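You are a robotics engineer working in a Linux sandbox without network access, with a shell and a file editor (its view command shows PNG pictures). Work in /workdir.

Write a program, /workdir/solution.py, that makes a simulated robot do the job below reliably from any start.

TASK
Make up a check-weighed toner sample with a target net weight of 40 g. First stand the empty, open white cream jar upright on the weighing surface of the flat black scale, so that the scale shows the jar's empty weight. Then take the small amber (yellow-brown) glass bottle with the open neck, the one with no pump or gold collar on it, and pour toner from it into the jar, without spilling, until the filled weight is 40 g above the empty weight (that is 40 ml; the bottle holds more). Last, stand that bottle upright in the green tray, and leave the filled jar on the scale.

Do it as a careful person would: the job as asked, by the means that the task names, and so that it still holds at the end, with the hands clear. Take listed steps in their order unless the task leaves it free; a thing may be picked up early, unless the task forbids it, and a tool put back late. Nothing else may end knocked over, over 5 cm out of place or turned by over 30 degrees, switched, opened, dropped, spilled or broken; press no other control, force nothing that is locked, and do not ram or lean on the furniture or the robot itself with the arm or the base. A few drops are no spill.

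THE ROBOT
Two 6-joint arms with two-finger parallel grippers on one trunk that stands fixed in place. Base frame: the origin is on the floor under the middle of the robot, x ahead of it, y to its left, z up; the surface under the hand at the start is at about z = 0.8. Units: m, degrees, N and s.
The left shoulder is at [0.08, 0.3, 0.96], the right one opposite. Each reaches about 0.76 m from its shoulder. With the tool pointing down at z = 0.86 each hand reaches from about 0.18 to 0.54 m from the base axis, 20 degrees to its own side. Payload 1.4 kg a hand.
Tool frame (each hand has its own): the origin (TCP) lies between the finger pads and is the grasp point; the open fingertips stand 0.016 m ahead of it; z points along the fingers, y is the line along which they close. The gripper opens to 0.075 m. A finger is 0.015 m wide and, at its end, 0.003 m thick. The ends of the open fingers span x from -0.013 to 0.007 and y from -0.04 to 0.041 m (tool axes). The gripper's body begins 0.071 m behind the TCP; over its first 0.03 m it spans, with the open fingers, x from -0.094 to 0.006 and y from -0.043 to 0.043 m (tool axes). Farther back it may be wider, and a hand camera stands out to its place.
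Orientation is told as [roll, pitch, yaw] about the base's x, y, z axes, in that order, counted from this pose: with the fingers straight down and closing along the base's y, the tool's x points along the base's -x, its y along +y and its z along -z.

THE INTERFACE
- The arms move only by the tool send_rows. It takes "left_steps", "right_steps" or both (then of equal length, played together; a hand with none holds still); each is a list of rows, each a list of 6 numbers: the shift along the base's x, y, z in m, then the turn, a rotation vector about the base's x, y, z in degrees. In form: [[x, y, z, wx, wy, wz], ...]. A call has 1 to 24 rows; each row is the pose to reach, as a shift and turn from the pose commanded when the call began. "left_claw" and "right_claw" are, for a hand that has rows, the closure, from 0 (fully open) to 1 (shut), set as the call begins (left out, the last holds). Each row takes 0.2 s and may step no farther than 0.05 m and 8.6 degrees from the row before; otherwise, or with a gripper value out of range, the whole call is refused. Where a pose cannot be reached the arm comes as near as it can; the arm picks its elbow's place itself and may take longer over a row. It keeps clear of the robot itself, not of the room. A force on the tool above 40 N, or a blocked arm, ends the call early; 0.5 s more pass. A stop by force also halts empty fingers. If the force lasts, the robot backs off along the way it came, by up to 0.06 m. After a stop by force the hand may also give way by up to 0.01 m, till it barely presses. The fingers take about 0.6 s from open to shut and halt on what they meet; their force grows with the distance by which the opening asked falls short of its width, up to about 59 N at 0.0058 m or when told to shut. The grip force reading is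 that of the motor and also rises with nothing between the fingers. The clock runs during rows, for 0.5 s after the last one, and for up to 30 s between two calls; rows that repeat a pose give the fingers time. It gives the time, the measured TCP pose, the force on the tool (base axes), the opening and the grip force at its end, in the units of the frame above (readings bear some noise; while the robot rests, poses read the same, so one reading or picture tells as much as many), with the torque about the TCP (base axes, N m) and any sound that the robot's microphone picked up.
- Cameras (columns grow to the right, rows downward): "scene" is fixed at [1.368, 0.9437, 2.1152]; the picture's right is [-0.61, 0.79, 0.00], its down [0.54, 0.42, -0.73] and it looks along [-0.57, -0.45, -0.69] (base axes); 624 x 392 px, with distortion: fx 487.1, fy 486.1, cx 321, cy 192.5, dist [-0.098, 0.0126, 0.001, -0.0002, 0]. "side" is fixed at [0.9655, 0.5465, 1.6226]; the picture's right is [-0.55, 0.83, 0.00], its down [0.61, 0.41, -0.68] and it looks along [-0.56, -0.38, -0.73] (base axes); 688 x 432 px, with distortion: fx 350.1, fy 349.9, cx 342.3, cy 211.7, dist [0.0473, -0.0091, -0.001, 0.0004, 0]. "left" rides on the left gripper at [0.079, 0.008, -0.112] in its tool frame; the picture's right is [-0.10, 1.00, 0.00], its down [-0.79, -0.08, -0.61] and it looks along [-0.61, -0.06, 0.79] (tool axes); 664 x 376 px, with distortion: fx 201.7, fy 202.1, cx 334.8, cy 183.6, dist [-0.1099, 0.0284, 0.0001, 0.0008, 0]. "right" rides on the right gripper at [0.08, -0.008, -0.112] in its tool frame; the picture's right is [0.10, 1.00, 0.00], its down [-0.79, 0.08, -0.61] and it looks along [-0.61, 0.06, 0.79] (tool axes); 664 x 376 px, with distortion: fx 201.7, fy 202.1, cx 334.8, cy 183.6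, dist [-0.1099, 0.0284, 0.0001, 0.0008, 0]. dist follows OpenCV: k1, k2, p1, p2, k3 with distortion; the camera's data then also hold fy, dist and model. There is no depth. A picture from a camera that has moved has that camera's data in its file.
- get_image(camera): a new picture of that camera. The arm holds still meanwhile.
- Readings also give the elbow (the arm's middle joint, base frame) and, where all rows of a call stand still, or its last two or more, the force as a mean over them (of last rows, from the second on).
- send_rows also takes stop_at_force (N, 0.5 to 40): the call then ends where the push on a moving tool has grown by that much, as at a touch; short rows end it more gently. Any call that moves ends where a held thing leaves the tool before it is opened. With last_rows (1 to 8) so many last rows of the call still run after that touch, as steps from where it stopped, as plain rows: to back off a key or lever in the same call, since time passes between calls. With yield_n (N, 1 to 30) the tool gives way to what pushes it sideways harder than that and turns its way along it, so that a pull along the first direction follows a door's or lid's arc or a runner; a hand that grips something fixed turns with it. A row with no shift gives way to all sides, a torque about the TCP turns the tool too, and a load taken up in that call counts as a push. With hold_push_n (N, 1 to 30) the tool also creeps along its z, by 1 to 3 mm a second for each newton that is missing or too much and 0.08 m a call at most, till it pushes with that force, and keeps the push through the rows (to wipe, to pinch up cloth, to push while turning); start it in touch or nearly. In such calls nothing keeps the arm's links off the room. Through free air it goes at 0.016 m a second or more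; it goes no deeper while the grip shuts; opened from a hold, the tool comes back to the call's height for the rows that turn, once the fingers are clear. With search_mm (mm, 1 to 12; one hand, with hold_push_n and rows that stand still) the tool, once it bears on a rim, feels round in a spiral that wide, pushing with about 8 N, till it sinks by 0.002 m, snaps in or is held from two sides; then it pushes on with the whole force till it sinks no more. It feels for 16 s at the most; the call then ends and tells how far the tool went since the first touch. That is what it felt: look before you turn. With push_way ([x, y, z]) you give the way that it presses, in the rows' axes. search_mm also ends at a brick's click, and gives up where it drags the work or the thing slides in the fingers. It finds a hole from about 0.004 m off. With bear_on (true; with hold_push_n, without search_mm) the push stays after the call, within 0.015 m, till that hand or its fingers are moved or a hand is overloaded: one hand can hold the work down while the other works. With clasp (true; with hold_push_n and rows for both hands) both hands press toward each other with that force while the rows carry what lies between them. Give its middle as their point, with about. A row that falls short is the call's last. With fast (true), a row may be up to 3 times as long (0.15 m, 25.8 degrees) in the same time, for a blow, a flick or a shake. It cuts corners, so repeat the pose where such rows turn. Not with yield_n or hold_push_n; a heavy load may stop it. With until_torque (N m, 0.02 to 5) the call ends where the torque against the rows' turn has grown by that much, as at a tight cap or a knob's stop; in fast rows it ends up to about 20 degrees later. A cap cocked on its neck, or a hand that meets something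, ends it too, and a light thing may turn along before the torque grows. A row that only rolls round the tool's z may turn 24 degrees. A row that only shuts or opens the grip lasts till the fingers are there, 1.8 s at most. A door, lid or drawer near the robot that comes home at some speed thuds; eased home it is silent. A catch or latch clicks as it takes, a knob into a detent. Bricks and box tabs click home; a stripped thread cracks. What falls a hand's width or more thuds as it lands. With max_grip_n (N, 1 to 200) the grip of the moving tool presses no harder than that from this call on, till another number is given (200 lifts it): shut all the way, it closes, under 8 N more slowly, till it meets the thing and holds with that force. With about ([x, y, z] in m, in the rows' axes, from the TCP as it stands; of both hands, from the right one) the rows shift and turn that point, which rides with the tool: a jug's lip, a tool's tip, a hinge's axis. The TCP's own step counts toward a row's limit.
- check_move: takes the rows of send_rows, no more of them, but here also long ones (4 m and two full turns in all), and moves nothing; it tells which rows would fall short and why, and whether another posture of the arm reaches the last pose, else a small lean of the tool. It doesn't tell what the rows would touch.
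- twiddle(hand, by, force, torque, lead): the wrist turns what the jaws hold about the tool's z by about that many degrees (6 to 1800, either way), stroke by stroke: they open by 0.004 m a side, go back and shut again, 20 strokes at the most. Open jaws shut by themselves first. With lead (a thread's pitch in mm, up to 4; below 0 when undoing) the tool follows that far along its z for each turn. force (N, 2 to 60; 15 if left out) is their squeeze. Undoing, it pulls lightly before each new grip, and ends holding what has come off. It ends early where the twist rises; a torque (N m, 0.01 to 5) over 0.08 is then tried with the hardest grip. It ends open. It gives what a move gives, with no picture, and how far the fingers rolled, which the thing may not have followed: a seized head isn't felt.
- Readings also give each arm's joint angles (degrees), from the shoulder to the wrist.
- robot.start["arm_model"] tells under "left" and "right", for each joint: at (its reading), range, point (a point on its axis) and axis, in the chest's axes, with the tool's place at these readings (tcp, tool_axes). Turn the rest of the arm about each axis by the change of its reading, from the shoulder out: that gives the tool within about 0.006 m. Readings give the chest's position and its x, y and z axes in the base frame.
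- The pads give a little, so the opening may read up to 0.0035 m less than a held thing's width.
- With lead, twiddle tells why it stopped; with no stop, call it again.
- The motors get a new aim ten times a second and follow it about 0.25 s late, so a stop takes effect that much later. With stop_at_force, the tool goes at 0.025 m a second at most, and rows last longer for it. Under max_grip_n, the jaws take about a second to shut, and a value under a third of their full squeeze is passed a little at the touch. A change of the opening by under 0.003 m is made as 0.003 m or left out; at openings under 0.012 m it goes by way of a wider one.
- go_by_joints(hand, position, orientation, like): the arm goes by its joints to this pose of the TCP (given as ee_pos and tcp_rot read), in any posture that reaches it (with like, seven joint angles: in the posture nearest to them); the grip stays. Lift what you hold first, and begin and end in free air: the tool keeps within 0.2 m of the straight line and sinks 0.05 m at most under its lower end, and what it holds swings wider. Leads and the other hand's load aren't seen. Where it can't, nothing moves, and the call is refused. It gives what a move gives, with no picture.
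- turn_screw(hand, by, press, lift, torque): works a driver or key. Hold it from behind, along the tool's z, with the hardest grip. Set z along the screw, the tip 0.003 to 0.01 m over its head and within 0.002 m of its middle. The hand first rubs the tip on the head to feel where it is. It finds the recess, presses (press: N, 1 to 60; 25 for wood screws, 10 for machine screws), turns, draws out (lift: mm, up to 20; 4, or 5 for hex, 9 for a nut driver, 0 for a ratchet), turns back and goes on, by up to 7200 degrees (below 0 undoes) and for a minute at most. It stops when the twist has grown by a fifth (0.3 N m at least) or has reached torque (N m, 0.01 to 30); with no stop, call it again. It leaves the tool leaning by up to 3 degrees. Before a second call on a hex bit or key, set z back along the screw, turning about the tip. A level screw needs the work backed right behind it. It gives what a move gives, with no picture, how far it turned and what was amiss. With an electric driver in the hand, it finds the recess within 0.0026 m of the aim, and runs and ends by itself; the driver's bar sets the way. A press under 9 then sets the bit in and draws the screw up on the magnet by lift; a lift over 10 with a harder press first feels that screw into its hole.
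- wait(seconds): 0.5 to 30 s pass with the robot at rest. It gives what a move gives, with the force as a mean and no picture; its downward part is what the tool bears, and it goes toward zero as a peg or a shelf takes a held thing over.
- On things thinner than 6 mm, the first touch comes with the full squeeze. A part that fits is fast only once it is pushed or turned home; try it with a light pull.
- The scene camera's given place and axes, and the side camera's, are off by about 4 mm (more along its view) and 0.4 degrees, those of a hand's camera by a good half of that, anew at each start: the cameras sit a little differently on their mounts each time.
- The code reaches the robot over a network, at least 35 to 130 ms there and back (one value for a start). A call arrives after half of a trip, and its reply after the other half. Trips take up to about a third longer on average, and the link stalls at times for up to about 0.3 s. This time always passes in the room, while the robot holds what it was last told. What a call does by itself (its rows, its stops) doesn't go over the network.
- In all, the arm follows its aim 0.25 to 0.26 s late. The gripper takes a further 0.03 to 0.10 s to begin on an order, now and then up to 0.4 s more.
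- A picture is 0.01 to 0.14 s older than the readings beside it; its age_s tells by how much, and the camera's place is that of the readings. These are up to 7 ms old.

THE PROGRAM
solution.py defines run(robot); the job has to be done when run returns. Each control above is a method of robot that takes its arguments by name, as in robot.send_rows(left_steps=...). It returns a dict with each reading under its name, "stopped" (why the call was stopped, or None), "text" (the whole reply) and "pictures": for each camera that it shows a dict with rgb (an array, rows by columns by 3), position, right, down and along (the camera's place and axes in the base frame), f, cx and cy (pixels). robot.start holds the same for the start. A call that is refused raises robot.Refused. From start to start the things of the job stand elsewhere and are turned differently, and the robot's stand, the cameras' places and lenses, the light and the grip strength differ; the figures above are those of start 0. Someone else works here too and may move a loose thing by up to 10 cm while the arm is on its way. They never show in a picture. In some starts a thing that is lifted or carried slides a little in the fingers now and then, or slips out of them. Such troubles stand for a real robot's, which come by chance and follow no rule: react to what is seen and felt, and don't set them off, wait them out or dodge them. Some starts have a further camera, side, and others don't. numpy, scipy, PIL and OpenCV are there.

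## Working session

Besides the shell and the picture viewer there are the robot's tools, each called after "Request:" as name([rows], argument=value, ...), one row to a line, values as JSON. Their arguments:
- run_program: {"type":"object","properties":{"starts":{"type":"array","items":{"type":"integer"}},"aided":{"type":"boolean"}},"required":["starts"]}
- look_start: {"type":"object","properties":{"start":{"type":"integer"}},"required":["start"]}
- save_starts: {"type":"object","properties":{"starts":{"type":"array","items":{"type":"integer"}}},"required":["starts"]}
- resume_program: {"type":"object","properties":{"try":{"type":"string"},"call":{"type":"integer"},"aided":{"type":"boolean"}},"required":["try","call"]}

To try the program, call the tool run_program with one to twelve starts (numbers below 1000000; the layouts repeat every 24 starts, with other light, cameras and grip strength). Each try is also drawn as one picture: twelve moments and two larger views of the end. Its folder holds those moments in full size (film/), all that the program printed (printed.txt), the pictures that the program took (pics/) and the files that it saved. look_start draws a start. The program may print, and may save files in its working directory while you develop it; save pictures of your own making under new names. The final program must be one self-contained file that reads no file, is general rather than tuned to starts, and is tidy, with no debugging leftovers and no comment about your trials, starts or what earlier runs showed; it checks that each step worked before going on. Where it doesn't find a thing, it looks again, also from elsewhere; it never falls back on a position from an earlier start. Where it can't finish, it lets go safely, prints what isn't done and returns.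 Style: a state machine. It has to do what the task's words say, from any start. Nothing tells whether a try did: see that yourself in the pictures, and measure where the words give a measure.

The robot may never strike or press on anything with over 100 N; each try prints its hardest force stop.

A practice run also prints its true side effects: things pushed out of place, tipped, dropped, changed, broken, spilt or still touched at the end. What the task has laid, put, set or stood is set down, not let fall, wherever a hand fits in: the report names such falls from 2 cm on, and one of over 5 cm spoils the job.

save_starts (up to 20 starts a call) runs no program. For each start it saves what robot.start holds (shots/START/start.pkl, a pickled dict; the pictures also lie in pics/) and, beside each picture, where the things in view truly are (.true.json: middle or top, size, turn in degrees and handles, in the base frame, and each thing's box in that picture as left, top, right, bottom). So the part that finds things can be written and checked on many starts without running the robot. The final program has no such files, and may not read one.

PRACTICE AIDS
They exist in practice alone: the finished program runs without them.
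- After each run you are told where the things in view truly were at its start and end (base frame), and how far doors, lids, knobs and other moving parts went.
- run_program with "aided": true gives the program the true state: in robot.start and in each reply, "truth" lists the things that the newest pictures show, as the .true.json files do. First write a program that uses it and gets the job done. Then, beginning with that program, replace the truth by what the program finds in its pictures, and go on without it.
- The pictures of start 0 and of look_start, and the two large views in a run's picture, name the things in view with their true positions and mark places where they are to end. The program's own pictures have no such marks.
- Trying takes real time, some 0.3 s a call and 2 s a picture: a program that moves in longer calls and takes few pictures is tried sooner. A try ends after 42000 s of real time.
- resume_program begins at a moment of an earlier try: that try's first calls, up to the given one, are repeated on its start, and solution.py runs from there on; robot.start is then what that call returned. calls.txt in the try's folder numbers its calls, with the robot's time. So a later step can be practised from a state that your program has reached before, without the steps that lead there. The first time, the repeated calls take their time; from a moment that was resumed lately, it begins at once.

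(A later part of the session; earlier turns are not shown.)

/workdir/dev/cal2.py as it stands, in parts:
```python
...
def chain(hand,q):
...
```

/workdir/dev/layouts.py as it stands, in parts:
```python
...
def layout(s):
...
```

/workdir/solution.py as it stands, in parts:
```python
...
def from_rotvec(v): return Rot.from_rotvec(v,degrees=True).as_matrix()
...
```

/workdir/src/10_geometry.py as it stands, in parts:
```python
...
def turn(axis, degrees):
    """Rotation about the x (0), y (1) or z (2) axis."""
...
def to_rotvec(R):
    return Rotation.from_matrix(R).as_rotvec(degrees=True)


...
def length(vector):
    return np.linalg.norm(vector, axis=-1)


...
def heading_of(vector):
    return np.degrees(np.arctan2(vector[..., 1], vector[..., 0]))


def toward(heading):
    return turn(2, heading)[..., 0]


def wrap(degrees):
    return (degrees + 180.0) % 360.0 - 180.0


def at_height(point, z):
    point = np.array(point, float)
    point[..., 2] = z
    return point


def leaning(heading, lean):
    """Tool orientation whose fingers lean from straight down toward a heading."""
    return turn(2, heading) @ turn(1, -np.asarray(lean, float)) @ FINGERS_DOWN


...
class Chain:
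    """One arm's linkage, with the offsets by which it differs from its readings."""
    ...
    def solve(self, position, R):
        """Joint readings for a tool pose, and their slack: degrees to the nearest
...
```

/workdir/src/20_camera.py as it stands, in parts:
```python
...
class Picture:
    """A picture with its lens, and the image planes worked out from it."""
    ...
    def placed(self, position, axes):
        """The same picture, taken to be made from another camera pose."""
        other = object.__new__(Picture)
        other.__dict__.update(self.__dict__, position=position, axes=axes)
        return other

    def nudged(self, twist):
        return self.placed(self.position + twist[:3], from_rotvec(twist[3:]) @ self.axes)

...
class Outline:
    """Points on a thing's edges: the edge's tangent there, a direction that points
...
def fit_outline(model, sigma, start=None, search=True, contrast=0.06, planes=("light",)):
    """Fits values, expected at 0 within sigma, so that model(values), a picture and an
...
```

```bash
cd /workdir && cat dev/lib.py dev/layouts.py dev/geo1.py dev/base.py
```

```text
import glob,pickle,sys,json,os
import numpy as np
np.set_printoptions(precision=4,suppress=True,linewidth=200)
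_src=''.join(open(f).read() for f in sorted(glob.glob('/workdir/src/*.py')))
exec(compile(_src,'solution_src','exec'),globals())
def from_rpy(r): return Rotation.from_euler('xyz',r,degrees=True).as_matrix()@FINGERS_DOWN
def hs(ims):
    h=max(i.shape[0] for i in ims);return np.hstack([np.pad(i,((0,h-i.shape[0]),(0,0),(0,0))) for i in ims])
def sheet(ims,cols,out):
    rows=[hs(ims[i:i+cols]) for i in range(0,len(ims),cols)];w=max(r.shape[1] for r in rows)
    cv2.imwrite(out,np.vstack([np.pad(r,((0,0),(0,w-r.shape[1]),(0,0))) for r in rows]))
def rect(pic,o,u,v,ur,vr,res,gamma=1.0,st=None):
    U,V=np.meshgrid(np.arange(*ur,res),np.arange(*vr,res))
    px=pic.project(o+U[...,None]*u+V[...,None]*v).astype(np.float32)
    im=cv2.remap(pic.rgb,px,None,cv2.INTER_CUBIC)[:,:,::-1]
    im=(np.clip(im/255.,0,1)**gamma*255).astype(np.uint8).copy()
    if st:
        for a in np.arange(np.ceil(ur[0]/st)*st,ur[1],st):
            x=int(round((a-ur[0])/res));im[::4,min(x,im.shape[1]-1)]=(0,0,255);cv2.putText(im,str(int(round(a*1000))),(x+1,12),0,0.35,(0,0,255))
        for a in np.arange(np.ceil(vr[0]/st)*st,vr[1],st):
            x=int(round((a-vr[0])/res));im[min(x,im.shape[0]-1),::4]=(0,0,255);cv2.putText(im,str(int(round(a*1000))),(0,x-1),0,0.35,(0,0,255))
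    return im
import json,glob,numpy as np
def layout(s):
    out={'others':[]};seen=set()
    for f in glob.glob(f'/workdir/shots/{s%24}/pics/*.true.json')+glob.glob(f'/workdir/shots/{s%24+24}/pics/*.true.json'):
        for t in json.load(open(f))['things']:
            n=t['name']
            if n=='cream jar' and (('jar' not in out) or t['centre'][1]>out['jar'][1]): out['jar']=np.array(t['centre'])*[1,1,0]+[0,0,.8]
            if n=='perfume bottle' and t['foot_top_z'][0]<0.802: out['bottle']=np.array(t['centre'])*[1,1,0]+[0,0,.8]
            if n=='check scale pan':
                out['pan']=np.array(t['top']);out['yaw']=y=t['yaw'];out['scale']=out['pan']-0.018*np.array([-np.sin(np.radians(y)),np.cos(np.radians(y)),0])
            if n=='green pass tray': out['tray']=np.array(t['top']);out['trayyaw']=t['yaw']
    return out
from lib import *
from scipy.optimize import least_squares
def rrect(w,h,r,n1,n2,nc):
    P=[];N=[]
    for k,(a,b,n) in enumerate(((w,h,n1),(h,w,n2),(w,h,n1),(h,w,n2))):
        R=turn(2,90*k)
        for t in (np.arange(n)+.5)/n: P.append(R@[a/2,(b-2*r)*(t-.5),0]);N.append(R[:,0])
        for t in (np.arange(nc)+.5)*90/max(nc,1): d=toward(t);P.append(R@([a/2-r,b/2-r,0]+r*d));N.append(R@d)
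    return np.array(P),np.array(N)
def model(g,c,yaw,eye):
    w,h,r,dw,dh,dy,dz,ez=g
    P,N=rrect(w,h,r,22,16,3);D,M=rrect(dw,dh,.001,6,14,0);R=turn(2,yaw)
    P=np.r_[P+[0,0,ez],D+[0,dy,dz]]@R.T+[c[0],c[1],.818];N=np.r_[N,M]@R.T
    pol=np.r_[np.ones(len(P)-len(D)),-np.ones(len(D))]
    keep=(pol<0)|(((eye-(np.array([c[0],c[1],.818])+np.r_[rrect(.17,.22,.019,22,16,3)[0],D]@R.T))*N).sum(1)<0)
    return Outline(P[keep],np.cross(UP,N[keep]),N[keep],pol[keep])
g0=np.array([.17,.22,.019,.0626,.0259,-.087,0,0])
if __name__=='__main__':
  runs=(('005_start4',(.424,.029),-96),('005_start10',(.377,-.083),-90));V=[]
  for k,r in enumerate(runs):
    for l in pickle.load(open(f'runs/{r[0]}/log.pkl','rb')):
        if l['tag']!='cal':continue
        pic=Picture(l['pic']);h=l['cam'];o=model(g0,r[1],r[2],pic.position)
        f=fit_outline(lambda x:(pic.nudged(x),o),[.012]*3+[3.]*3)
        p=np.array(l['read'][h+'_ee_pos']);R=from_rpy(l['read'][h+'_tcp_rot'])
        if f.support<.75:print('low',k,h,round(f.support,2),end=';');continue
        pp=pic.nudged(f.values);u,n=o.seen_in(pp);d=np.arange(-2,2.1,.25)
        pr=o.signed(edge_steps(pp,'light',u+d[:,None,None]*n,n,.7)).T;pk=pr.max(1);cr=np.clip(pr-.6*pk[:,None],0,None);dd=cr@d/(cr.sum(1)+1e-9)
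        V.append(dict(k=k,h=h,pic=pic,q=Chain(h).solve(p,R)[0],mp=R.T@(pic.position-p),mR=R.T@pic.axes,u=u+n*dd[:,None],n=n,w=(pk>.06)*pp.shows(o.points)*1.,x=f.values))
  print(len(V))
  def cam(v,y):
    p,R=Chain(v['h'],y[:9]).pose(v['q']);return v['pic'].placed(p+R@(v['mp']+y[9:12]),R@from_rotvec(y[12:15])@v['mR'])
  sy=np.array([1,.6,.6,3,3,3,.015,.015,.01,.002,.002,.002,.25,.25,.25]);sg=np.array([.003,.003,.003,.003,.003,.003,.001,.002]);sx=np.array([.001]*3+[.25]*3)
  Y=np.zeros((4,15));g=g0.copy();X=np.zeros((len(V),6))
  def res(v,y,g,x,o=None):
    r=runs[v['k']];o=o or model(g,r[1],r[2],v['pic'].position);return ((cam(v,y).nudged(x).project(o.points)-v['u'])*v['n']).sum(1)*v['w']/0.7
  for it in range(7):
    A=np.eye(68);b=np.r_[(Y/sy).ravel(),(g-g0)/sg];S=[]
    for v,x in zip(V,X):
        a=v['k']*2+(v['h']=='right');y=Y[a];r=runs[v['k']];o=model(g,r[1],r[2],v['pic'].position);r0=res(v,y,g,x,o);W=1/(1+(r0/(1 if it>2 else 30))**2)
        J=np.zeros((len(r0),68))
        for i in range(15):J[:,a*15+i]=(res(v,y+np.eye(15)[i]*sy*1e-3,g,x,o)-r0)*1e3
        for i in range(8):J[:,60+i]=(res(v,y,g+np.eye(8)[i]*sg*1e-3,x)-r0)*1e3
        Jx=np.stack([(res(v,y,g,x+np.eye(6)[i]*sx*1e-3,o)-r0)*1e3 for i in range(6)],1)
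        Hi=np.linalg.inv(Jx.T@(Jx*W[:,None])+np.eye(6));B=Jx.T@(J*W[:,None]);bx=Jx.T@(W*r0)+x/sx
        A+=J.T@(J*W[:,None])-B.T@Hi@B;b+=J.T@(W*r0)-B.T@Hi@bx;S.append((Hi,B,bx))
    d=-np.linalg.solve(A,b);Y+=d[:60].reshape(4,15)*sy;g+=d[60:]*sg
    for x,(Hi,B,bx) in zip(X,S):x-=Hi@(bx+B@d)*sx
  print('g',g,'+-',np.sqrt(np.diag(np.linalg.inv(A)))[60:]*sg);print((Y*([1]*6+[1e3]*6+[1]*3)).round(1));print('per-view rms',X.std(0))
  pickle.dump([(v['k'],v['h'],cam(v,Y[v['k']*2+(v['h']=='right')]).nudged(x).__dict__|{'_planes':{}}) for v,x in zip(V,X)],open('view/calib_views.pkl','wb'))
import math, time, pickle
import numpy as np, cv2
from scipy.spatial.transform import Rotation as Rot
np.set_printoptions(precision=4,suppress=True,linewidth=200)
R_DOWN=np.diag([-1.,1.,-1.])
def rx(d): return Rot.from_euler('x',d,degrees=True).as_matrix()
def ry(d): return Rot.from_euler('y',d,degrees=True).as_matrix()
def rz(d): return Rot.from_euler('z',d,degrees=True).as_matrix()
def from_rpy(r): return Rot.from_euler('xyz',r,degrees=True).as_matrix()@R_DOWN
def to_rpy(R): return Rot.from_matrix(R@R_DOWN).as_euler('xyz',degrees=True)
def rotvec(R): return Rot.from_matrix(R).as_rotvec(degrees=True)
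def from_rotvec(v): return Rot.from_rotvec(v,degrees=True).as_matrix()
def tool(yaw,lean,spin=0):
    """fingers lean from straight down toward the heading yaw"""
    return rz(yaw)@ry(-lean)@R_DOWN@rz(spin)
LO=np.array([-148,-88,2,-88,2,-118.]);HI=np.array([173,118,175,88,178,118.])
def ik(hand,p,R):
    s=-1 if hand=='left' else 1
    p=np.asarray(p,float)
    W=p-R@np.array([0.044,0,0.1663])-np.array([0.06,-0.3*s,0.96])
    yaw=np.arctan2(W[...,1],W[...,0]);c,n=np.cos(yaw),np.sin(yaw)
    r0=c[...,None]*R[...,0,:]+n[...,None]*R[...,1,:]
    r1=-n[...,None]*R[...,0,:]+c[...,None]*R[...,1,:]
    a=np.arcsin(np.clip(-r1[...,2],-1,1));b=np.arctan2(r1[...,0],r1[...,1])
    th=np.arctan2(r0[...,2],R[...,2,2]); th=np.where(th<-np.pi/2,th+2*np.pi,th)
    r=np.hypot(W[...,0],W[...,1])-0.02-0.074*np.sin(th);z=W[...,2]-0.074*np.cos(th)
    L1,L2,dl=0.264,0.2522,np.radians(13.76)
    d=np.hypot(r,z)
    e=np.arccos(np.clip((d*d-L1*L1-L2*L2)/(2*L1*L2),-1,1))
    q2=np.arctan2(r,z)-np.arctan2(L2*np.sin(e),L1+L2*np.cos(e));q3=e+dl
    q=np.degrees(np.stack([s*yaw,q2,q3,th-q2-q3,np.pi/2+s*a,s*b],-1))
    return q,L1+L2-d
def project(cam,P):
    P=np.asarray(P,float)-cam['position']
    z=P@cam['along'];x=P@cam['right']/z;y=P@cam['down']/z
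    k1,k2,p1,p2,k3=cam['dist'];r2=x*x+y*y;g=1+r2*(k1+r2*(k2+r2*k3))
    return np.stack([cam['cx']+cam['f']*(x*g+2*p1*x*y+p2*(r2+2*x*x)),cam['cy']+cam['fy']*(y*g+p1*(r2+2*y*y)+2*p2*x*y)],-1)
class Bot:
    def __init__(s,robot):
        s.r=robot;s.last=robot.start;s.log=[];s.n=0
        s.cmd={h:s.pose(h) for h in('left','right')}
    def pose(s,h): return np.array(s.last[h+'_ee_pos']),from_rpy(s.last[h+'_tcp_rot'])
    def show(s,h,tag=''):
        p,R=s.pose(h);L=s.last
        print(f"{tag} t={L['t']} {h} p={p} dp={(p-s.cmd[h][0])*1000} dR={rotvec(R@s.cmd[h][1].T).round(1)} q={L[h+'_joint angles']} F={L[h+'_force']} gap={L[h+'_finger_gap']} g={L[h+'_gripper_force']} stop={L['stopped']}")
    def move(s,h,p,R,step=0.03,astep=6,claw=None,hold=0,**kw):
        p=np.asarray(p,float)
        p0,R0=s.cmd[h];w=rotvec(R@R0.T)
        n=max(1,int(np.ceil(max(np.linalg.norm(p-p0)/step,np.linalg.norm(w)/astep))))
        P=[(p0+(p-p0)*k/n,from_rotvec(w*k/n)@R0) for k in range(1,n+1)]+[(p,R)]*hold
        s.path(h,P,claw,**kw)
    def path(s,h,P,claw=None,**kw):
        for i in range(0,len(P),24):
            p0,R0=s.cmd[h]
            rows=[list(map(float,np.r_[p-p0,rotvec(R@R0.T)])) for p,R in P[i:i+24]]
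            a={h+'_steps':rows}
            if claw is not None:a[h+'_claw']=claw
            s.last=s.r.send_rows(**a,**kw);s.cmd[h]=P[i:i+24][-1]
            if s.last['stopped']:
                print('STOP',s.last['text']);s.cmd[h]=s.pose(h);break
    def joints(s,h,p,R):
        s.last=s.r.go_by_joints(hand=h,position=list(map(float,p)),orientation=list(map(float,to_rpy(R))));s.cmd[h]=(np.array(p,float),R)
    def snap(s,c,tag=''):
        r=s.r.get_image(camera=c);pic=r['pictures'][c]
        s.log.append(dict(tag=tag,cam=c,pic=pic,read={k:v for k,v in s.last.items() if k not in('pictures','truth')},truth=r.get('truth')))
        s.reply=r
        return pic
    def save(s): pickle.dump(s.log,open('log.pkl','wb'))
def truth(robot):
    T=robot.start['truth']
    out={}
    for t in T:
        if t['name']=='cream jar' and (('jar' not in out) or t['centre'][1]>out['jar'][1]): out['jar']=np.array(t['centre'])
        if t['name']=='perfume bottle' and t['foot_top_z'][0]<0.802: out['bottle']=np.array(t['centre'])
        if t['name']=='check scale pan': out['pan']=np.array(t['top']);out['panyaw']=t['yaw']
        if t['name']=='green pass tray': out['tray']=np.array(t['top']);out['trayyaw']=t['yaw']
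    return out
def fk(hand,q):
    s=-1 if hand=='left' else 1
    A=rz(s*q[0]);p=np.array([0.06,-0.3*s,0.96])+A@[0.02,0,0]
    A=A@ry(q[1]);p=p+A@[0,0,0.264]
    A=A@ry(q[2]);p=p+A@[-0.06,0,0.245]
    A=A@ry(q[3]);p=p+A@[0,0,0.074]
    A=A@rx(s*(q[4]-90))@rz(s*q[5])
    return p+A@[0.044,0,0.1663],A
def jmove(b,h,p,R,**kw):
    q0=ik(h,*b.cmd[h])[0];q1=ik(h,p,R)[0]
    n=1
    while True:
        P=[fk(h,q0+(q1-q0)*k/n) for k in range(n+1)]
        if all(np.linalg.norm(a[0]-c[0])<0.04 and np.linalg.norm(rotvec(a[1]@c[1].T))<7.5 for a,c in zip(P,P[1:])):break
        n+=1
    b.path(h,P[1:],**kw)
CAMP={'left':np.array([0.079,0.008,-0.112]),'right':np.array([0.08,-0.008,-0.112])}
```

View /workdir/start0/pics/000_side.png

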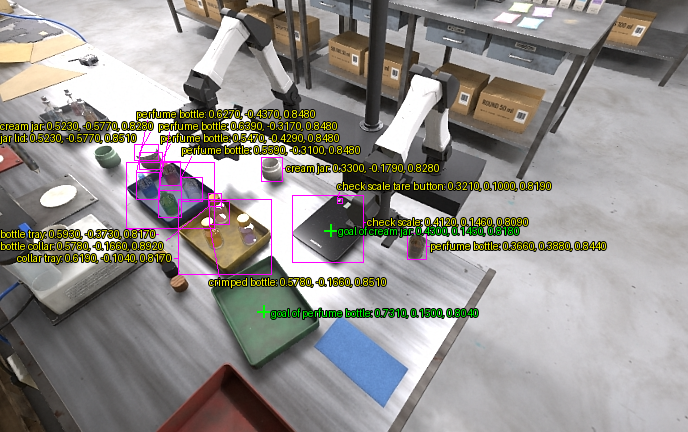

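```bash
cd /workdir && cat dev/feas.py; cat > dev/lay.py <<'E'
from lib import *
from layouts import layout
for s in range(24):
    L=layout(s);print(s,'scale',L['scale'][:2].round(3),round(L['yaw']),'jar',L['jar'][:2].round(3),'bottle',L['bottle'][:2].round(3),'tray',L['tray'][:2].round(3),round(L['trayyaw']))
E
python3 dev/lay.py; cat shots/0/pics/*side.true.json | head -c 5000; ls view runs/*
```

```text
from lib import *
from layouts import layout
for s in range(24):
    L=layout(s);line=f'{s:2d}'
    for h in HANDS:
        ch=Chain(h);res=[]
        # jar moved 25 mm toward the arm
        d=unit(at_height(ch.base-L['pan'],0));J=L['pan']+d*0.025
        for phi in(45,50,55):
            best={}
            for psis in([0],[-30,-15,0,15,30]):
                al,rate,psi=combinations(np.arange(0,360,5.),[-.6,-.3,0,.3,.6],psis)
                th=np.arange(62,106,7.)[:,None]
                A=al+rate*(th-85)
                Rb=turn(2,A)@turn(1,th)@turn(2,-psi)
                lip=J+[0,0,.056+.02]-toward(A)*.006
                tcp=lip-apply(turn(2,A)@turn(1,th),[.008,0,.043])
                q,sl=ch.solve(tcp,Rb@leaning(0,phi));sl=sl.min(0);i=sl.argmax()
                best[len(psis)]=(sl[i],wrap(al[i]-heading_of(J-ch.base)),rate[i],psi[i])
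            # tray
            u,v,y=combinations(np.linspace(-.075,.075,7),np.linspace(-.045,.045,5),np.arange(-60,61,10.))
            P=L['tray']+apply(turn(2,L['trayyaw']),np.c_[u,v,0*u]);hd=heading_of(P-ch.base)+y
            t=np.minimum(ch.solve(P+[0,0,.045],leaning(hd,phi))[1],ch.solve(P+[0,0,.095],leaning(hd,phi))[1]).max()
            g=ch.solve(L['bottle']+[0,0,.045],leaning(heading_of(L['bottle']-ch.base)+np.arange(-90,91,10.),phi))[1].max()
            res.append(f"{phi}: p{best[1][0]:3.0f}/{best[5][0]:3.0f} t{t:3.0f} g{g:3.0f}")
        line+=f" | {h[0]} "+' '.join(res)+f" az{best[5][1]:.0f},{best[5][2]},{best[5][3]}"
    print(line)
0 scale [0.412 0.147] -95 jar [ 0.33  -0.179] bottle [0.366 0.388] tray [0.731 0.15 ] 70
1 scale [ 0.447 -0.006] -93 jar [ 0.393 -0.157] bottle [0.546 0.152] tray [0.726 0.013] 76
2 scale [0.465 0.035] -91 jar [ 0.452 -0.266] bottle [0.494 0.3  ] tray [0.75  0.078] 179
3 scale [0.483 0.096] -92 jar [ 0.373 -0.13 ] bottle [0.424 0.402] tray [0.764 0.112] 6
4 scale [0.424 0.029] -96 jar [ 0.32  -0.169] bottle [0.416 0.18 ] tray [0.705 0.05 ] 170
5 scale [ 0.45 -0.1 ] -96 jar [ 0.401 -0.446] bottle [0.522 0.146] tray [ 0.75  -0.083] -152
6 scale [ 0.599 -0.054] -51 jar [ 0.651 -0.236] bottle [0.43  0.262] tray [0.746 0.163] -135
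7 scale [ 0.395 -0.053] -95 jar [ 0.322 -0.204] bottle [0.514 0.089] tray [ 0.655 -0.04 ] 92
8 scale [ 0.375 -0.029] -93 jar [ 0.293 -0.174] bottle [0.35  0.255] tray [0.655 0.007] -20
9 scale [0.407 0.038] -96 jar [ 0.304 -0.116] bottle [0.39  0.358] tray [0.694 0.045] -105
10 scale [ 0.377 -0.083] -90 jar [ 0.354 -0.274] bottle [0.51  0.161] tray [ 0.686 -0.065] 179
11 scale [ 0.405 -0.017] -87 jar [ 0.341 -0.276] bottle [0.469 0.303] tray [ 0.701 -0.001] -3
12 scale [ 0.464 -0.135] -86 jar [ 0.48  -0.455] bottle [0.382 0.217] tray [ 0.739 -0.073] 95
13 scale [0.412 0.032] -85 jar [ 0.351 -0.227] bottle [0.336 0.263] tray [0.696 0.096] 32
14 scale [0.488 0.077] -93 jar [ 0.481 -0.262] bottle [0.577 0.315] tray [0.725 0.11 ] 97
15 scale [0.458 0.003] -88 jar [ 0.537 -0.191] bottle [0.398 0.185] tray [0.717 0.049] 90
16 scale [0.585 0.032] -51 jar [ 0.73  -0.216] bottle [0.335 0.255] tray [0.755 0.273] -136
17 scale [0.349 0.022] -90 jar [ 0.301 -0.113] bottle [0.283 0.149] tray [0.638 0.045] 96
18 scale [0.406 0.046] -92 jar [ 0.322 -0.141] bottle [0.386 0.181] tray [0.707 0.065] -9
19 scale [0.595 0.004] -50 jar [ 0.654 -0.143] bottle [0.422 0.098] tray [0.792 0.278] -141
20 scale [0.386 0.069] -83 jar [ 0.35  -0.131] bottle [0.332 0.308] tray [0.68  0.113] 9
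21 scale [ 0.472 -0.208] -93 jar [ 0.381 -0.517] bottle [0.593 0.111] tray [ 0.769 -0.176] 77
22 scale [ 0.461 -0.007] -94 jar [ 0.435 -0.253] bottle [0.349 0.286] tray [ 0.73 -0.04] 176
23 scale [0.439 0.138] -86 jar [ 0.419 -0.219] bottle [0.511 0.385] tray [0.75  0.207] 93
{"time_s": 0.0, "things": [{"name": "cream jar", "centre": [0.33, -0.179, 0.828], "size": [0.068, 0.068, 0.056], "yaw": -165.0, "tilt": 0, "foot_top_z": [0.8, 0.856], "box": [261, 157, 282, 181]}, {"name": "check scale pan", "top": [0.43, 0.145, 0.818], "size": [0.146, 0.14], "yaw": -95.0}, {"name": "perfume bottle", "centre": [0.366, 0.388, 0.844], "size": [0.044, 0.044, 0.088], "yaw": 100.0, "tilt": 0, "foot_top_z": [0.8, 0.888], "box": [407, 233, 426, 259]}, {"name": "green pass tray", "top": [0.731, 0.15, 0.804], "size": [0.224, 0.164], "yaw": 70.0}, {"name": "check scale", "centre": [0.412, 0.146, 0.809], "size": [0.17, 0.22, 0.018], "yaw": -95.0, "tilt": 0, "foot_top_z": [0.8, 0.818], "box": [292, 195, 363, 262]}, {"name": "perfume bottle", "centre": [0.559, -0.31, 0.848], "size": [0.044, 0.044, 0.088], "yaw": 67.0, "tilt": 0, "foot_top_z": [0.804, 0.892], "box": [181, 177, 202, 201]}, {"name": "perfume bottle", "centre": [0.547, -0.429, 0.848], "size": [0.044, 0.044, 0.088], "yaw": 47.0, "tilt": 0, "foot_top_z": [0.804, 0.892], "box": [160, 161, 180, 185]}, {"name": "check scale tare button", "centre": [0.321, 0.1, 0.819], "handles": [[0.321, 0.1, 0.821]], "moves": "slides", "axis": [0.0, 0.0, -1.0], "now": -0.0, "shut_open": [0.0, 0.002], "box": [337, 198, 342, 203]}, {"name": "bottle tray", "centre": [0.593, -0.373, 0.817], "size": [0.24, 0.17, 0.035], "yaw": -95.0, "tilt": 0, "foot_top_z": [0.8, 0.835], "box": [126, 162, 214, 228]}, {"name": "bottle collar", "centre": [0.578, -0.166, 0.892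], "size": [0.031, 0.031, 0.023], "yaw": -125.0, "tilt": 0, "foot_top_z": [0.881, 0.904], "box": [208, 193, 221, 206]}, {"name": "crimped bottle", "centre": [0.578, -0.166, 0.851], "size": [0.044, 0.044, 0.094], "yaw": -125.0, "tilt": 0, "foot_top_z": [0.804, 0.898], "box": [209, 201, 229, 224]}, {"name": "perfume bottle", "centre": [0.639, -0.317, 0.848], "size": [0.044, 0.044, 0.088], "yaw": 172.0, "tilt": 0, "foot_top_z": [0.804, 0.892], "box": [158, 190, 181, 217]}, {"name": "perfume bottle", "centre": [0.627, -0.437, 0.848], "size": [0.044, 0.044, 0.088], "yaw": 110.0, "tilt": 0, "foot_top_z": [0.804, 0.892], "box": [136, 172, 159, 199]}, {"name": "jar lid", "centre": [0.523, -0.577, 0.851], "size": [0.07, 0.07, 0.016], "yaw": 55.0, "tilt": 0, "foot_top_z": [0.843, 0.859], "box": [134, 144, 158, 160]}, {"name": "collar tray", "centre": [0.619, -0.104, 0.817], "size": [0.22, 0.17, 0.035], "yaw": -95.0, "tilt": 0, "foot_top_z": [0.8, 0.835], "box": [178, 199, 271, 274]}, {"name": "cream jar", "centre": [0.523, -0.577, 0.828], "size": [0.068, 0.068, 0.056], "yaw": 55.0, "tilt": 0, "foot_top_z": [0.8, 0.856], "box": [139, 152, 162, 169]}]}runs/003_start0:
calls.txt
film.png
printed.txt
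solution.py

runs/004_start0:
calls.txt
film.png
log.pkl
printed.txt
solution.py

runs/005_start10:
calls.txt
film.png
log.pkl
printed.txt
solution.py

runs/005_start4:
calls.txt
film.png
log.pkl
printed.txt
solution.py

view:
005_start10.pkl
005_start10.png
005_start4.pkl
005_start4.png
a.png
cal.pkl
m_left_0.png
m_scene_0.png
m_scene_12.png
m_side_0.png
```

```bash
cd /workdir && cat > src/30_things.py <<'E'
# ----------------------------------------------------------------------------
# The shapes of the things of the job
# ----------------------------------------------------------------------------

TABLE = 0.8


def rounded_rectangle(width, depth, radius, spacing):
    """Points round a rectangle with rounded corners, and their outward normals."""
    points, normals = [], []
    for quarter, (across, along) in enumerate([(width, depth), (depth, width)] * 2):
        R = turn(2, 90 * quarter)
        count = round((along - 2 * radius) / spacing)
        for share in (np.arange(count) + 0.5) / count - 0.5:
            points.append(R @ [across / 2, (along - 2 * radius) * share, 0])
            normals.append(R[:, 0])
        for way in toward([15, 45, 75]) if radius > spacing / 2 else []:
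            points.append(R @ ([across / 2 - radius, along / 2 - radius, 0] + radius * way))
            normals.append(R @ way)
    return np.array(points), np.array(normals)


class Thing:
    """Where a thing is: the middle of its foot, and its axes."""

    def __init__(self, foot, axes=np.eye(3)):
        self.foot, self.axes = np.asarray(foot, float), axes

    def at(self, local):
        return self.foot + np.asarray(local, float) @ self.axes.T

    def local(self, point):
        return (point - self.foot) @ self.axes

    def slid(self, dx, dy, yaw=0.0):
        return type(self)(self.foot + [dx, dy, 0.0], turn(2, yaw) @ self.axes)

    def outline(self, eye):
        points, tangents, outward, polarity = self.edges(self.local(eye))
        return Outline(self.at(points), tangents @ self.axes.T, outward @ self.axes.T, polarity)


class Scale(Thing):
    """Its x runs along the display's text, its y from the display to the pan."""

    SIZE, HEIGHT = np.array([0.17, 0.22]), 0.018
    PAN, PAN_SIZE = np.array([0.0, 0.018, HEIGHT]), np.array([0.146, 0.14])
    DISPLAY, DISPLAY_SIZE = np.array([0.0, -0.086, 0.0184]), np.array([0.061, 0.025])
    RIM = rounded_rectangle(0.1685, 0.2187, 0.02, 0.008)
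    WINDOW = rounded_rectangle(*DISPLAY_SIZE, 0.001, 0.004)

    def edges(self, eye):
        rim, out = self.RIM
        far = ((eye - rim) * out).sum(1) < 0
        points = np.r_[rim[far] + 0.0166 * UP, self.WINDOW[0] + self.DISPLAY]
        outward = np.r_[out[far], self.WINDOW[1]]
        polarity = np.where(np.arange(len(points)) < far.sum(), 1, -1)
        return points, np.cross(UP, outward), outward, polarity


E
cat > src/40_arm.py <<'E'
# ----------------------------------------------------------------------------
# The arms: readings, self-calibration and moves
# ----------------------------------------------------------------------------

# Spread of the joint offsets, the shoulder's shift and the camera's shift and turn.
ERROR_SPREAD = np.array([1, 0.6, 0.6, 3, 3, 3, 0.015, 0.015, 0.01] + [0.002] * 3 + [0.25] * 3)
VIEW_SPREAD = np.array([0.001] * 3 + [0.25] * 3)


class Trouble(Exception):
    """A step of the job has not worked."""


def twist_between(first, second):
    return np.r_[second[0] - first[0], to_rotvec(second[1] @ first[1].T)]


class Arm:
    def __init__(self, robot, reading, hand):
        self.robot, self.reading, self.hand = robot, reading, hand
        self.nominal = Chain(hand)
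        self.aim = self.joints
        self.mount = None
        self.forget()

    # Readings

    @property
    def joints(self):
        R = Rotation.from_euler("xyz", self.reading[f"{self.hand}_tcp_rot"], degrees=True)
        position = np.array(self.reading[f"{self.hand}_ee_pos"])
        return self.nominal.solve(position, R.as_matrix() @ FINGERS_DOWN)[0]

    @property
    def pose(self):
        return self.chain.pose(self.joints)

    @property
    def gap(self):
        return self.reading[f"{self.hand}_finger_gap"]

    # The camera, and what its views of the scale tell about the arm

    def forget(self):
        self.sightings = []
        self.error, self.covariance = np.zeros(15), np.diag(ERROR_SPREAD ** 2)
        self.chain = self.nominal

    def camera_pose(self, joints, error=None):
        error = self.error if error is None else error
        position, R = Chain(self.hand, error).pose(joints)
        return position + R @ (self.mount[0] + error[9:12]), R @ from_rotvec(error[12:]) @ self.mount[1]

    def camera_jacobian(self, joints):
        pose = self.camera_pose(joints)
        moved = [self.camera_pose(joints, self.error + step) for step in np.diag(ERROR_SPREAD * 1e-3)]
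        return np.stack([twist_between(pose, other) for other in moved], 1) / (ERROR_SPREAD * 1e-3)

    def look(self):
        picture = Picture(self.robot.get_image(camera=self.hand)["pictures"][self.hand])
        if self.mount is None:
            position, R = self.nominal.pose(self.joints)
            self.mount = (picture.position - position) @ R, R.T @ picture.axes
        return picture.placed(*self.camera_pose(self.joints))

    def sight(self, picture, scale):
        """Refines the arm's error from a picture of the scale; tells whether it was seen."""
        jacobian = self.camera_jacobian(self.joints)
        sigma = np.sqrt(np.diag(jacobian @ self.covariance @ jacobian.T)) + 2 * VIEW_SPREAD
        outline = scale.outline(picture.position)
        fit = fit_outline(lambda twist: (picture.nudged(twist), outline), sigma)
        if fit.support < 0.65 or fit.visible < 0.6:
            return False
        seen = picture.nudged(fit.values)
        scatter = np.linalg.inv(fit.information + np.diag(0.01 / sigma ** 2))
        weight = np.linalg.inv(scatter + np.diag(VIEW_SPREAD ** 2))
        self.sightings.append((self.joints, (seen.position, seen.axes), weight))
        for _ in range(4):
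            information, pull = np.diag(ERROR_SPREAD ** -2), -self.error / ERROR_SPREAD ** 2
            self.misfit = 0.0
            for joints, pose, weight in self.sightings:
                miss, jacobian = twist_between(self.camera_pose(joints), pose), self.camera_jacobian(joints)
                information += jacobian.T @ weight @ jacobian
                pull += jacobian.T @ weight @ miss
                self.misfit = max(self.misfit, miss @ weight @ miss)
            self.covariance = np.linalg.inv(information)
            self.error = self.error + self.covariance @ pull
        self.chain = Chain(self.hand, self.error)
        return True

    # Moves

    def send(self, path, claw=None, **options):
        """Plays joint aims as rows; tells whether they were all played."""
        if claw is not None:
            options[f"{self.hand}_claw"] = claw
        for first in range(0, len(path), 24):
            part, origin = path[first:first + 24], self.nominal.pose(self.aim)
            rows = [twist_between(origin, self.nominal.pose(q)).tolist() for q in part]
            self.reading.update(self.robot.send_rows(**{f"{self.hand}_steps": rows}, **options))
            if self.reading["stopped"]:
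                self.aim = self.joints
                return False
            self.aim = part[-1]
        return True

    def follow(self, waypoints, pace=1.0, **options):
        """Goes through joint waypoints, easing in and out; pace 1 is the longest rows."""
        corners = np.vstack([self.aim, waypoints])
        path = np.vstack([np.linspace(a, b, 40, endpoint=False) for a, b in zip(corners, corners[1:])] + [corners[-1]])
        position, R = self.nominal.pose(path)
        steps = np.maximum(length(np.diff(position, axis=0)) / 0.04,
                           length(to_rotvec(R[1:] @ R[:-1].swapaxes(1, 2))) / 7.0)
        progress = np.r_[0.0, np.cumsum(steps / pace + 1e-9)]
        count = math.ceil(progress[-1]) + 2
        speed = np.minimum(np.minimum(np.arange(count), np.arange(count)[::-1]) + 1, 3)
        marks = np.cumsum(speed) / speed.sum() * progress[-1]
        return self.send(np.stack([np.interp(marks, progress, q) for q in path.T], 1), **options)

    def settle(self, joints, tolerance=0.001, tries=4):
        """Leads the aim past the goal by as much as friction holds the joints short of it."""
        for _ in range(tries):
            miss = twist_between(self.pose, self.chain.pose(joints))
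            if length(miss[:3]) < tolerance and length(miss[3:]) < 700 * tolerance:
                break
            self.send([self.aim + np.clip(joints - self.joints, -1.5, 1.5)])


E
cat > dev/log.py <<'E'

# ---- dev logging ----
import pickle, time as _time
np.set_printoptions(precision=4,suppress=True,linewidth=200)
_LOG=open('log.txt','w');_PICS=[]
def log(*a):
    print(*a,file=_LOG);_LOG.flush()
def keep(tag,pic,**kw):
    d=dict(tag=tag,img=cv2.imencode('.png',pic.rgb.astype(np.uint8))[1],f=pic.focal[0],fy=pic.focal[1],cx=pic.centre[0],cy=pic.centre[1],dist=pic.dist,position=pic.position,right=pic.axes[:,0],down=pic.axes[:,1],along=pic.axes[:,2],blockers=pic.blockers,**kw)
    _PICS.append(1)
    with open('kept%d.pkl'%(len(_PICS)//60),'ab') as f: pickle.dump(d,f)
E
cat >> dev/lib.py <<'E'
def kept(run):
    out=[]
    for fn in sorted(glob.glob(f'/workdir/runs/{run}/kept*.pkl'),key=lambda s:(len(s),s)):
        with open(fn,'rb') as f:
            while True:
                try:d=pickle.load(f)
                except EOFError:break
                out.append(d)
    return out
def topic(d):
    p=Picture(d|{'rgb':cv2.imdecode(d['img'],1)});p.blockers=d['blockers'];return p
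E
cat > dev/e3.py <<'E'
def truth(T):
    out={}
    for t in T:
        if t['name']=='cream jar' and (('jar' not in out) or t['centre'][1]>out['jar'][1]): out['jar']=at_height(t['centre'],.8)
        if t['name']=='perfume bottle' and t['foot_top_z'][0]<0.802: out['bottle']=at_height(t['centre'],.8)
        if t['name']=='check scale': out['scale']=Scale(at_height(t['centre'],.8),turn(2,t['yaw']))
        if t['name']=='green pass tray': out['tray']=np.array(t['top']);out['trayyaw']=t['yaw']
    return out
def show(a,tag):
    L=a.reading;h=a.hand;p,R=a.pose
    log(f"{tag} t={L['t']} {h} p={p} lag={(a.nominal.pose(a.joints)[0]-a.nominal.pose(a.aim)[0])*1000} dq={(a.joints-a.aim).round(2)} F={L[h+'_force']} M={L[h+'_moment']} gap={a.gap} g={L[h+'_gripper_force']} stop={L.get('stopped')}")
def snap(a,tag):
    r=a.robot.get_image(camera=a.hand);pic=Picture(r['pictures'][a.hand]).placed(*a.camera_pose(a.joints))
    T=[t for t in r.get('truth',[]) if t['name'] in('cream jar','perfume bottle') and t['centre'][1]>-0.28]
    keep(tag,pic,hand=a.hand,truth=r.get('truth'),pose=a.pose,t=a.reading['t'],gap=a.gap)
    log('   ',tag,[(t['name'][:3],t['centre'],t['tilt']) for t in T]);return pic
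def fixed(robot,c,tag):
    r=robot.get_image(camera=c);keep(tag,Picture(r['pictures'][c]),hand=c,truth=r.get('truth'))
def go(a,p,R,**kw):
    q,s=a.chain.solve(np.array(p),R)
    if s<0:log('UNREACH',p,s)
    a.follow([q],**kw);return q
def line(a,p,R,pace=.4,**kw):
    p0,R0=a.chain.pose(a.aim);w=to_rotvec(R@R0.T);k=np.linspace(0,1,9)[1:,None]
    q,s=a.chain.solve(p0+(p-p0)*k,from_rotvec(w*k)@R0)
    if s.min()<0:log('UNREACH',p,s)
    a.follow(q,pace,**kw);return q[-1]
def view(a,target,heading,pitch,dist,spin=0):
    R=leaning(heading,pitch-37.5) @ turn(2,spin) if 0 else leaning(heading,pitch)@turn(2,spin)
    cam=target-(R@a.mount[1][:,2]*.6+R[:,2]*.4)*dist
    return cam-R@a.mount[0],R
def calibrate(a,scale):
    h0=heading_of(scale.foot-a.chain.base)
    for dh,lean,dist,spin in((0,10,.3,0),(-25,35,.3,0),(25,35,.28,0),(0,55,.28,0),(0,20,.26,50),(0,20,.26,-50)):
        p,R=view(a,scale.foot,h0+dh,lean,dist,spin);p[2]=max(p[2],.95)
        if a.chain.solve(p,R)[1]<2:log('skip');continue
        go(a,p,R);pic=a.look();ok=a.sight(pic,scale);keep('cal',pic,hand=a.hand)
        log(a.hand,ok,getattr(a,'misfit',0),(a.error*([1]*6+[1e3]*6+[1]*3)).round(1))
def park(a):
    s=-a.chain.sign;go(a,[.3,.52*s,1.0],leaning(42*s,15))
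def run(robot):
    reading=dict(robot.start);T=truth(robot.start['truth']);scale=T['scale']
    L,Rr=arms=[Arm(robot,reading,h) for h in HANDS]
    for a in arms:
        a.look();p,R=a.pose;line(a,p+[0,0,.1],R,1);park(a)
    for a in arms:calibrate(a,scale);park(a)
    # jar
    a=Rr;J=T['jar'];lean=30;R=leaning(heading_of(J-a.chain.base),lean);g=J+[0,0,.032]
    q=go(a,g-R[:,2]*.09,R);show(a,'pre');a.settle(q);show(a,'pre settled');snap(a,'jar pre')
    q=line(a,g-R[:,2]*.055,R);a.settle(q);show(a,'near');snap(a,'jar near')
    q=line(a,g,R,.2);show(a,'at');a.settle(q);show(a,'at settled');snap(a,'jar at')
    a.send([a.aim]*3,claw=1,max_grip_n=25);show(a,'shut');log(reading['text']);snap(a,'jar shut')
    q=line(a,g+[0,0,.06],R);show(a,'lift');snap(a,'jar lift')
    P=scale.at(scale.PAN);R=leaning(heading_of(P-a.chain.base),lean);g=P+[0,0,.032]
    q=line(a,g+[0,0,.04],R,.7);show(a,'over');q=line(a,g+[0,0,.01],R);a.settle(q);show(a,'over10');snap(a,'jar over')
    D=scale.at(scale.DISPLAY);go(L,*view(L,D,-30,30,.22));snap(L,'display0')
    for k in range(7):
        p,R_=a.chain.pose(a.aim);line(a,p-[0,0,.0025],R_);show(a,'down');snap(L,'display down')
    a.send([a.aim]*3,claw=0);show(a,'open');snap(L,'display open')
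    p,R_=a.chain.pose(a.aim);line(a,p-R[:,2]*.09,R_);snap(a,'jar left');snap(L,'display jar');park(L)
    for hd,ln,d in((30,30,.25),(30,30,.2),(50,45,.2),(40,35,.18)):
        go(a,*view(a,D,hd,ln,d));show(a,'reader');snap(a,'display jar')
    # bottle
    a=L;B=T['bottle'];lean=50;h0=heading_of(B-a.chain.base);R=leaning(h0,lean);g=B+[0,0,.045]
    go(a,g-R[:,2]*.08+[0,0,.05],R);q=line(a,g-R[:,2]*.08,R);a.settle(q);show(a,'pre');snap(a,'bottle pre')
    q=line(a,g,R,.25);show(a,'at');a.settle(q);show(a,'at settled');snap(a,'bottle at')
    a.send([a.aim]*3,claw=1,max_grip_n=40);show(a,'shut');snap(a,'bottle shut')
    q=line(a,g+[0,0,.1],R);show(a,'lift');snap(a,'bottle lift')
    def pour(th,up=0.022):
        A=az;lip=P+[0,0,.056+up]-toward(A)*.006;Rb=turn(2,A)@turn(1,th)
        return lip-Rb@[.008,0,.043],Rb@leaning(0,lean)
    best=[]
    for az in range(-180,180,5): best.append((min(a.chain.solve(*pour(th))[1] for th in range(50,110,5)),az))
    log([b for b in best if b[0]>0]);az=max(b for b in best if wrap(b[1]-heading_of(P-a.chain.base))<0)[1];log('az',az)
    go(a,*pour(30,.09),pace=.6);snap(a,'bottle 30');q=line(a,*pour(55,.03));a.settle(q);snap(a,'bottle 55');snap(Rr,'pour 55');fixed(robot,'side','pour 55')
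    bias=a.aim-q
    for th in list(range(60,102,2)):
        q=a.chain.solve(*pour(th))[0];a.follow([q+bias],.3);show(a,f'pour {th}')
        snap(Rr,f'pour {th} a')
        for k in 'bc':reading.update(robot.wait(seconds=1.0));snap(Rr,f'pour {th} {k}')
        if th%10==0:snap(a,f'bottle {th}')
    fixed(robot,'side','poured')
    a.follow([a.chain.solve(*pour(th))[0]+bias for th in range(95,54,-5)],.8);snap(Rr,'done');line(a,*pour(30,.09));snap(Rr,'done')
    Tr=T['tray']-[.03,0,0];R=leaning(heading_of(Tr-a.chain.base),lean);g=Tr+[0,0,.045]
    go(a,g+[0,0,.1],R,pace=.6);snap(a,'tray over');q=line(a,g+[0,0,.012],R);a.settle(q);show(a,'over12');snap(a,'tray 12')
    p,R_=a.chain.pose(a.aim);a0=a.aim;line(a,p-[0,0,.03],R_,.08,stop_at_force=6);show(a,'touch');log(reading['text']);snap(a,'tray touch')
    a.send([a.aim]*2);show(a,'hold');a.send([a.aim]*3,claw=0);show(a,'open')
    p,R_=a.chain.pose(a.aim);line(a,p-R[:,2]*.09,R_);show(a,'back');snap(a,'tray left');park(a);show(a,'park');park(Rr)
E
cat src/*.py dev/log.py dev/e3.py > solution.py; python3 -c "
import sys;sys.path.insert(0,'dev')
from lib import *
a=pickle.load(open('shots/0/start.pkl','rb'));print(a.keys())
p=Picture(a['pictures']['right']);print(p.position,p.axes, leaning(0,0))"
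```

```text
dict_keys(['stopped', 'text', 't', 'left_ee_pos', 'left_tcp_rot', 'left_force', 'left_moment', 'left_finger_gap', 'left_gripper_force', 'left_joint angles', 'left_elbow', 'right_ee_pos', 'right_tcp_rot', 'right_force', 'right_moment', 'right_finger_gap', 'right_gripper_force', 'right_joint angles', 'right_elbow', 'chest position', 'chest axes', 'pictures', 'arm_model'])
[ 0.3151 -0.3106  0.9972] [[-0.096   0.7975  0.5956]
 [ 0.9954  0.0809  0.0522]
 [-0.0066  0.5978 -0.8016]] [[-1.  0.  0.]
 [ 0.  1.  0.]
 [ 0.  0. -1.]]
```

```bash
cd /workdir && python3 - <<'E'
s=open('dev/e3.py').read()
s=s.replace("""    R=leaning(heading,pitch-37.5) @ turn(2,spin) if 0 else leaning(heading,pitch)@turn(2,spin)
    cam=target-(R@a.mount[1][:,2]*.6+R[:,2]*.4)*dist""","""    R=leaning(heading,pitch)@turn(2,spin)
    cam=target-R@turn(1,-15)[:,2]*dist""")
s=s.replace("((0,10,.3,0),(-25,35,.3,0),(25,35,.28,0),(0,55,.28,0),(0,20,.26,50),(0,20,.26,-50))","((0,10,.32,0),(-35,25,.3,0),(35,25,.28,0),(0,35,.28,0),(0,-10,.26,0),(0,15,.26,60),(0,15,.26,-60))")
s=s.replace("view(L,D,-30,30,.22)","view(L,D,-60,25,.22)").replace("((30,30,.25),(30,30,.2),(50,45,.2),(40,35,.18))","((60,10,.25),(20,15,.2),(50,35,.2),(50,20,.19))")
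open('dev/e3.py','w').write(s)
E
cat src/*.py dev/log.py dev/e3.py > solution.py
```

```text
(no output)
```

Request:
run_program(starts=[13], aided=true)

```text
start 13: the program ran to its end; ended at 256 s after 260 calls; force stops 0; side effects: none; picture: runs/006_start13/film.png
truly, at the start (base frame, m): cream jar middle [0.351, -0.227, 0.828], turned 142.0 degrees; check scale pan top [0.43, 0.034, 0.818], turned -85.0 degrees; perfume bottle middle [0.336, 0.263, 0.844], turned -121.0 degrees; green pass tray top [0.696, 0.096, 0.804], turned 32.0 degrees; bottle collar middle [0.633, -0.243, 0.892], turned -114.0 degrees; crimped bottle middle [0.633, -0.243, 0.851], turned -114.0 degrees; perfume bottle middle [0.641, -0.388, 0.848], turned 78.0 degrees; wiping cloth middle [0.649, 0.346, 0.801], its own corners [[0.685, 0.45, 0.801], [0.684, 0.449, 0.803], [0.699, 0.252, 0.803], [0.702, 0.251, 0.801]], 54% lying open; check scale middle [0.412, 0.033, 0.809], turned -85.0 degrees; check scale tare button middle [0.331, -0.03, 0.819], slid to -0.0 (shut 0.0, open 0.002); bottle collar middle [0.621, -0.114, 0.892], turned -167.0 degrees; crimped bottle middle [0.621, -0.114, 0.851], turned -167.0 degrees; collar tray middle [0.662, -0.175, 0.817], turned -85.0 degrees; bottle collar middle [0.697, -0.172, 0.892], turned -9.0 degrees; crimped bottle middle [0.697, -0.172, 0.851], turned -9.0 degrees; perfume bottle middle [0.653, -0.507, 0.848], turned 58.0 degrees
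truly, at the end (base frame, m): cream jar middle [0.43, 0.03, 0.846], turned 171.0 degrees; check scale pan top [0.43, 0.034, 0.818], turned -85.0 degrees; perfume bottle middle [0.335, 0.262, 0.844], turned -121.0 degrees; green pass tray top [0.689, 0.105, 0.804], turned 33.0 degrees; perfume bottle middle [0.653, -0.507, 0.848], turned 58.0 degrees; perfume bottle middle [0.641, -0.388, 0.848], turned 78.0 degrees; jar lid middle [0.656, -0.658, 0.851], turned 66.0 degrees; cream jar middle [0.656, -0.658, 0.828], turned 66.0 degrees; wiping cloth middle [0.649, 0.346, 0.801], its own corners [[0.685, 0.45, 0.801], [0.684, 0.449, 0.803], [0.699, 0.252, 0.803], [0.702, 0.251, 0.801]], 54% lying open; bottle tray middle [0.687, -0.444, 0.817], turned -85.0 degrees; bottle collar middle [0.633, -0.243, 0.892], turned -114.0 degrees
truly, parts that move: check scale tare button slides from 0 (shut) to 2 (open) mm: -0 at the start, -0 to -0 on the way, -0 at the end
```

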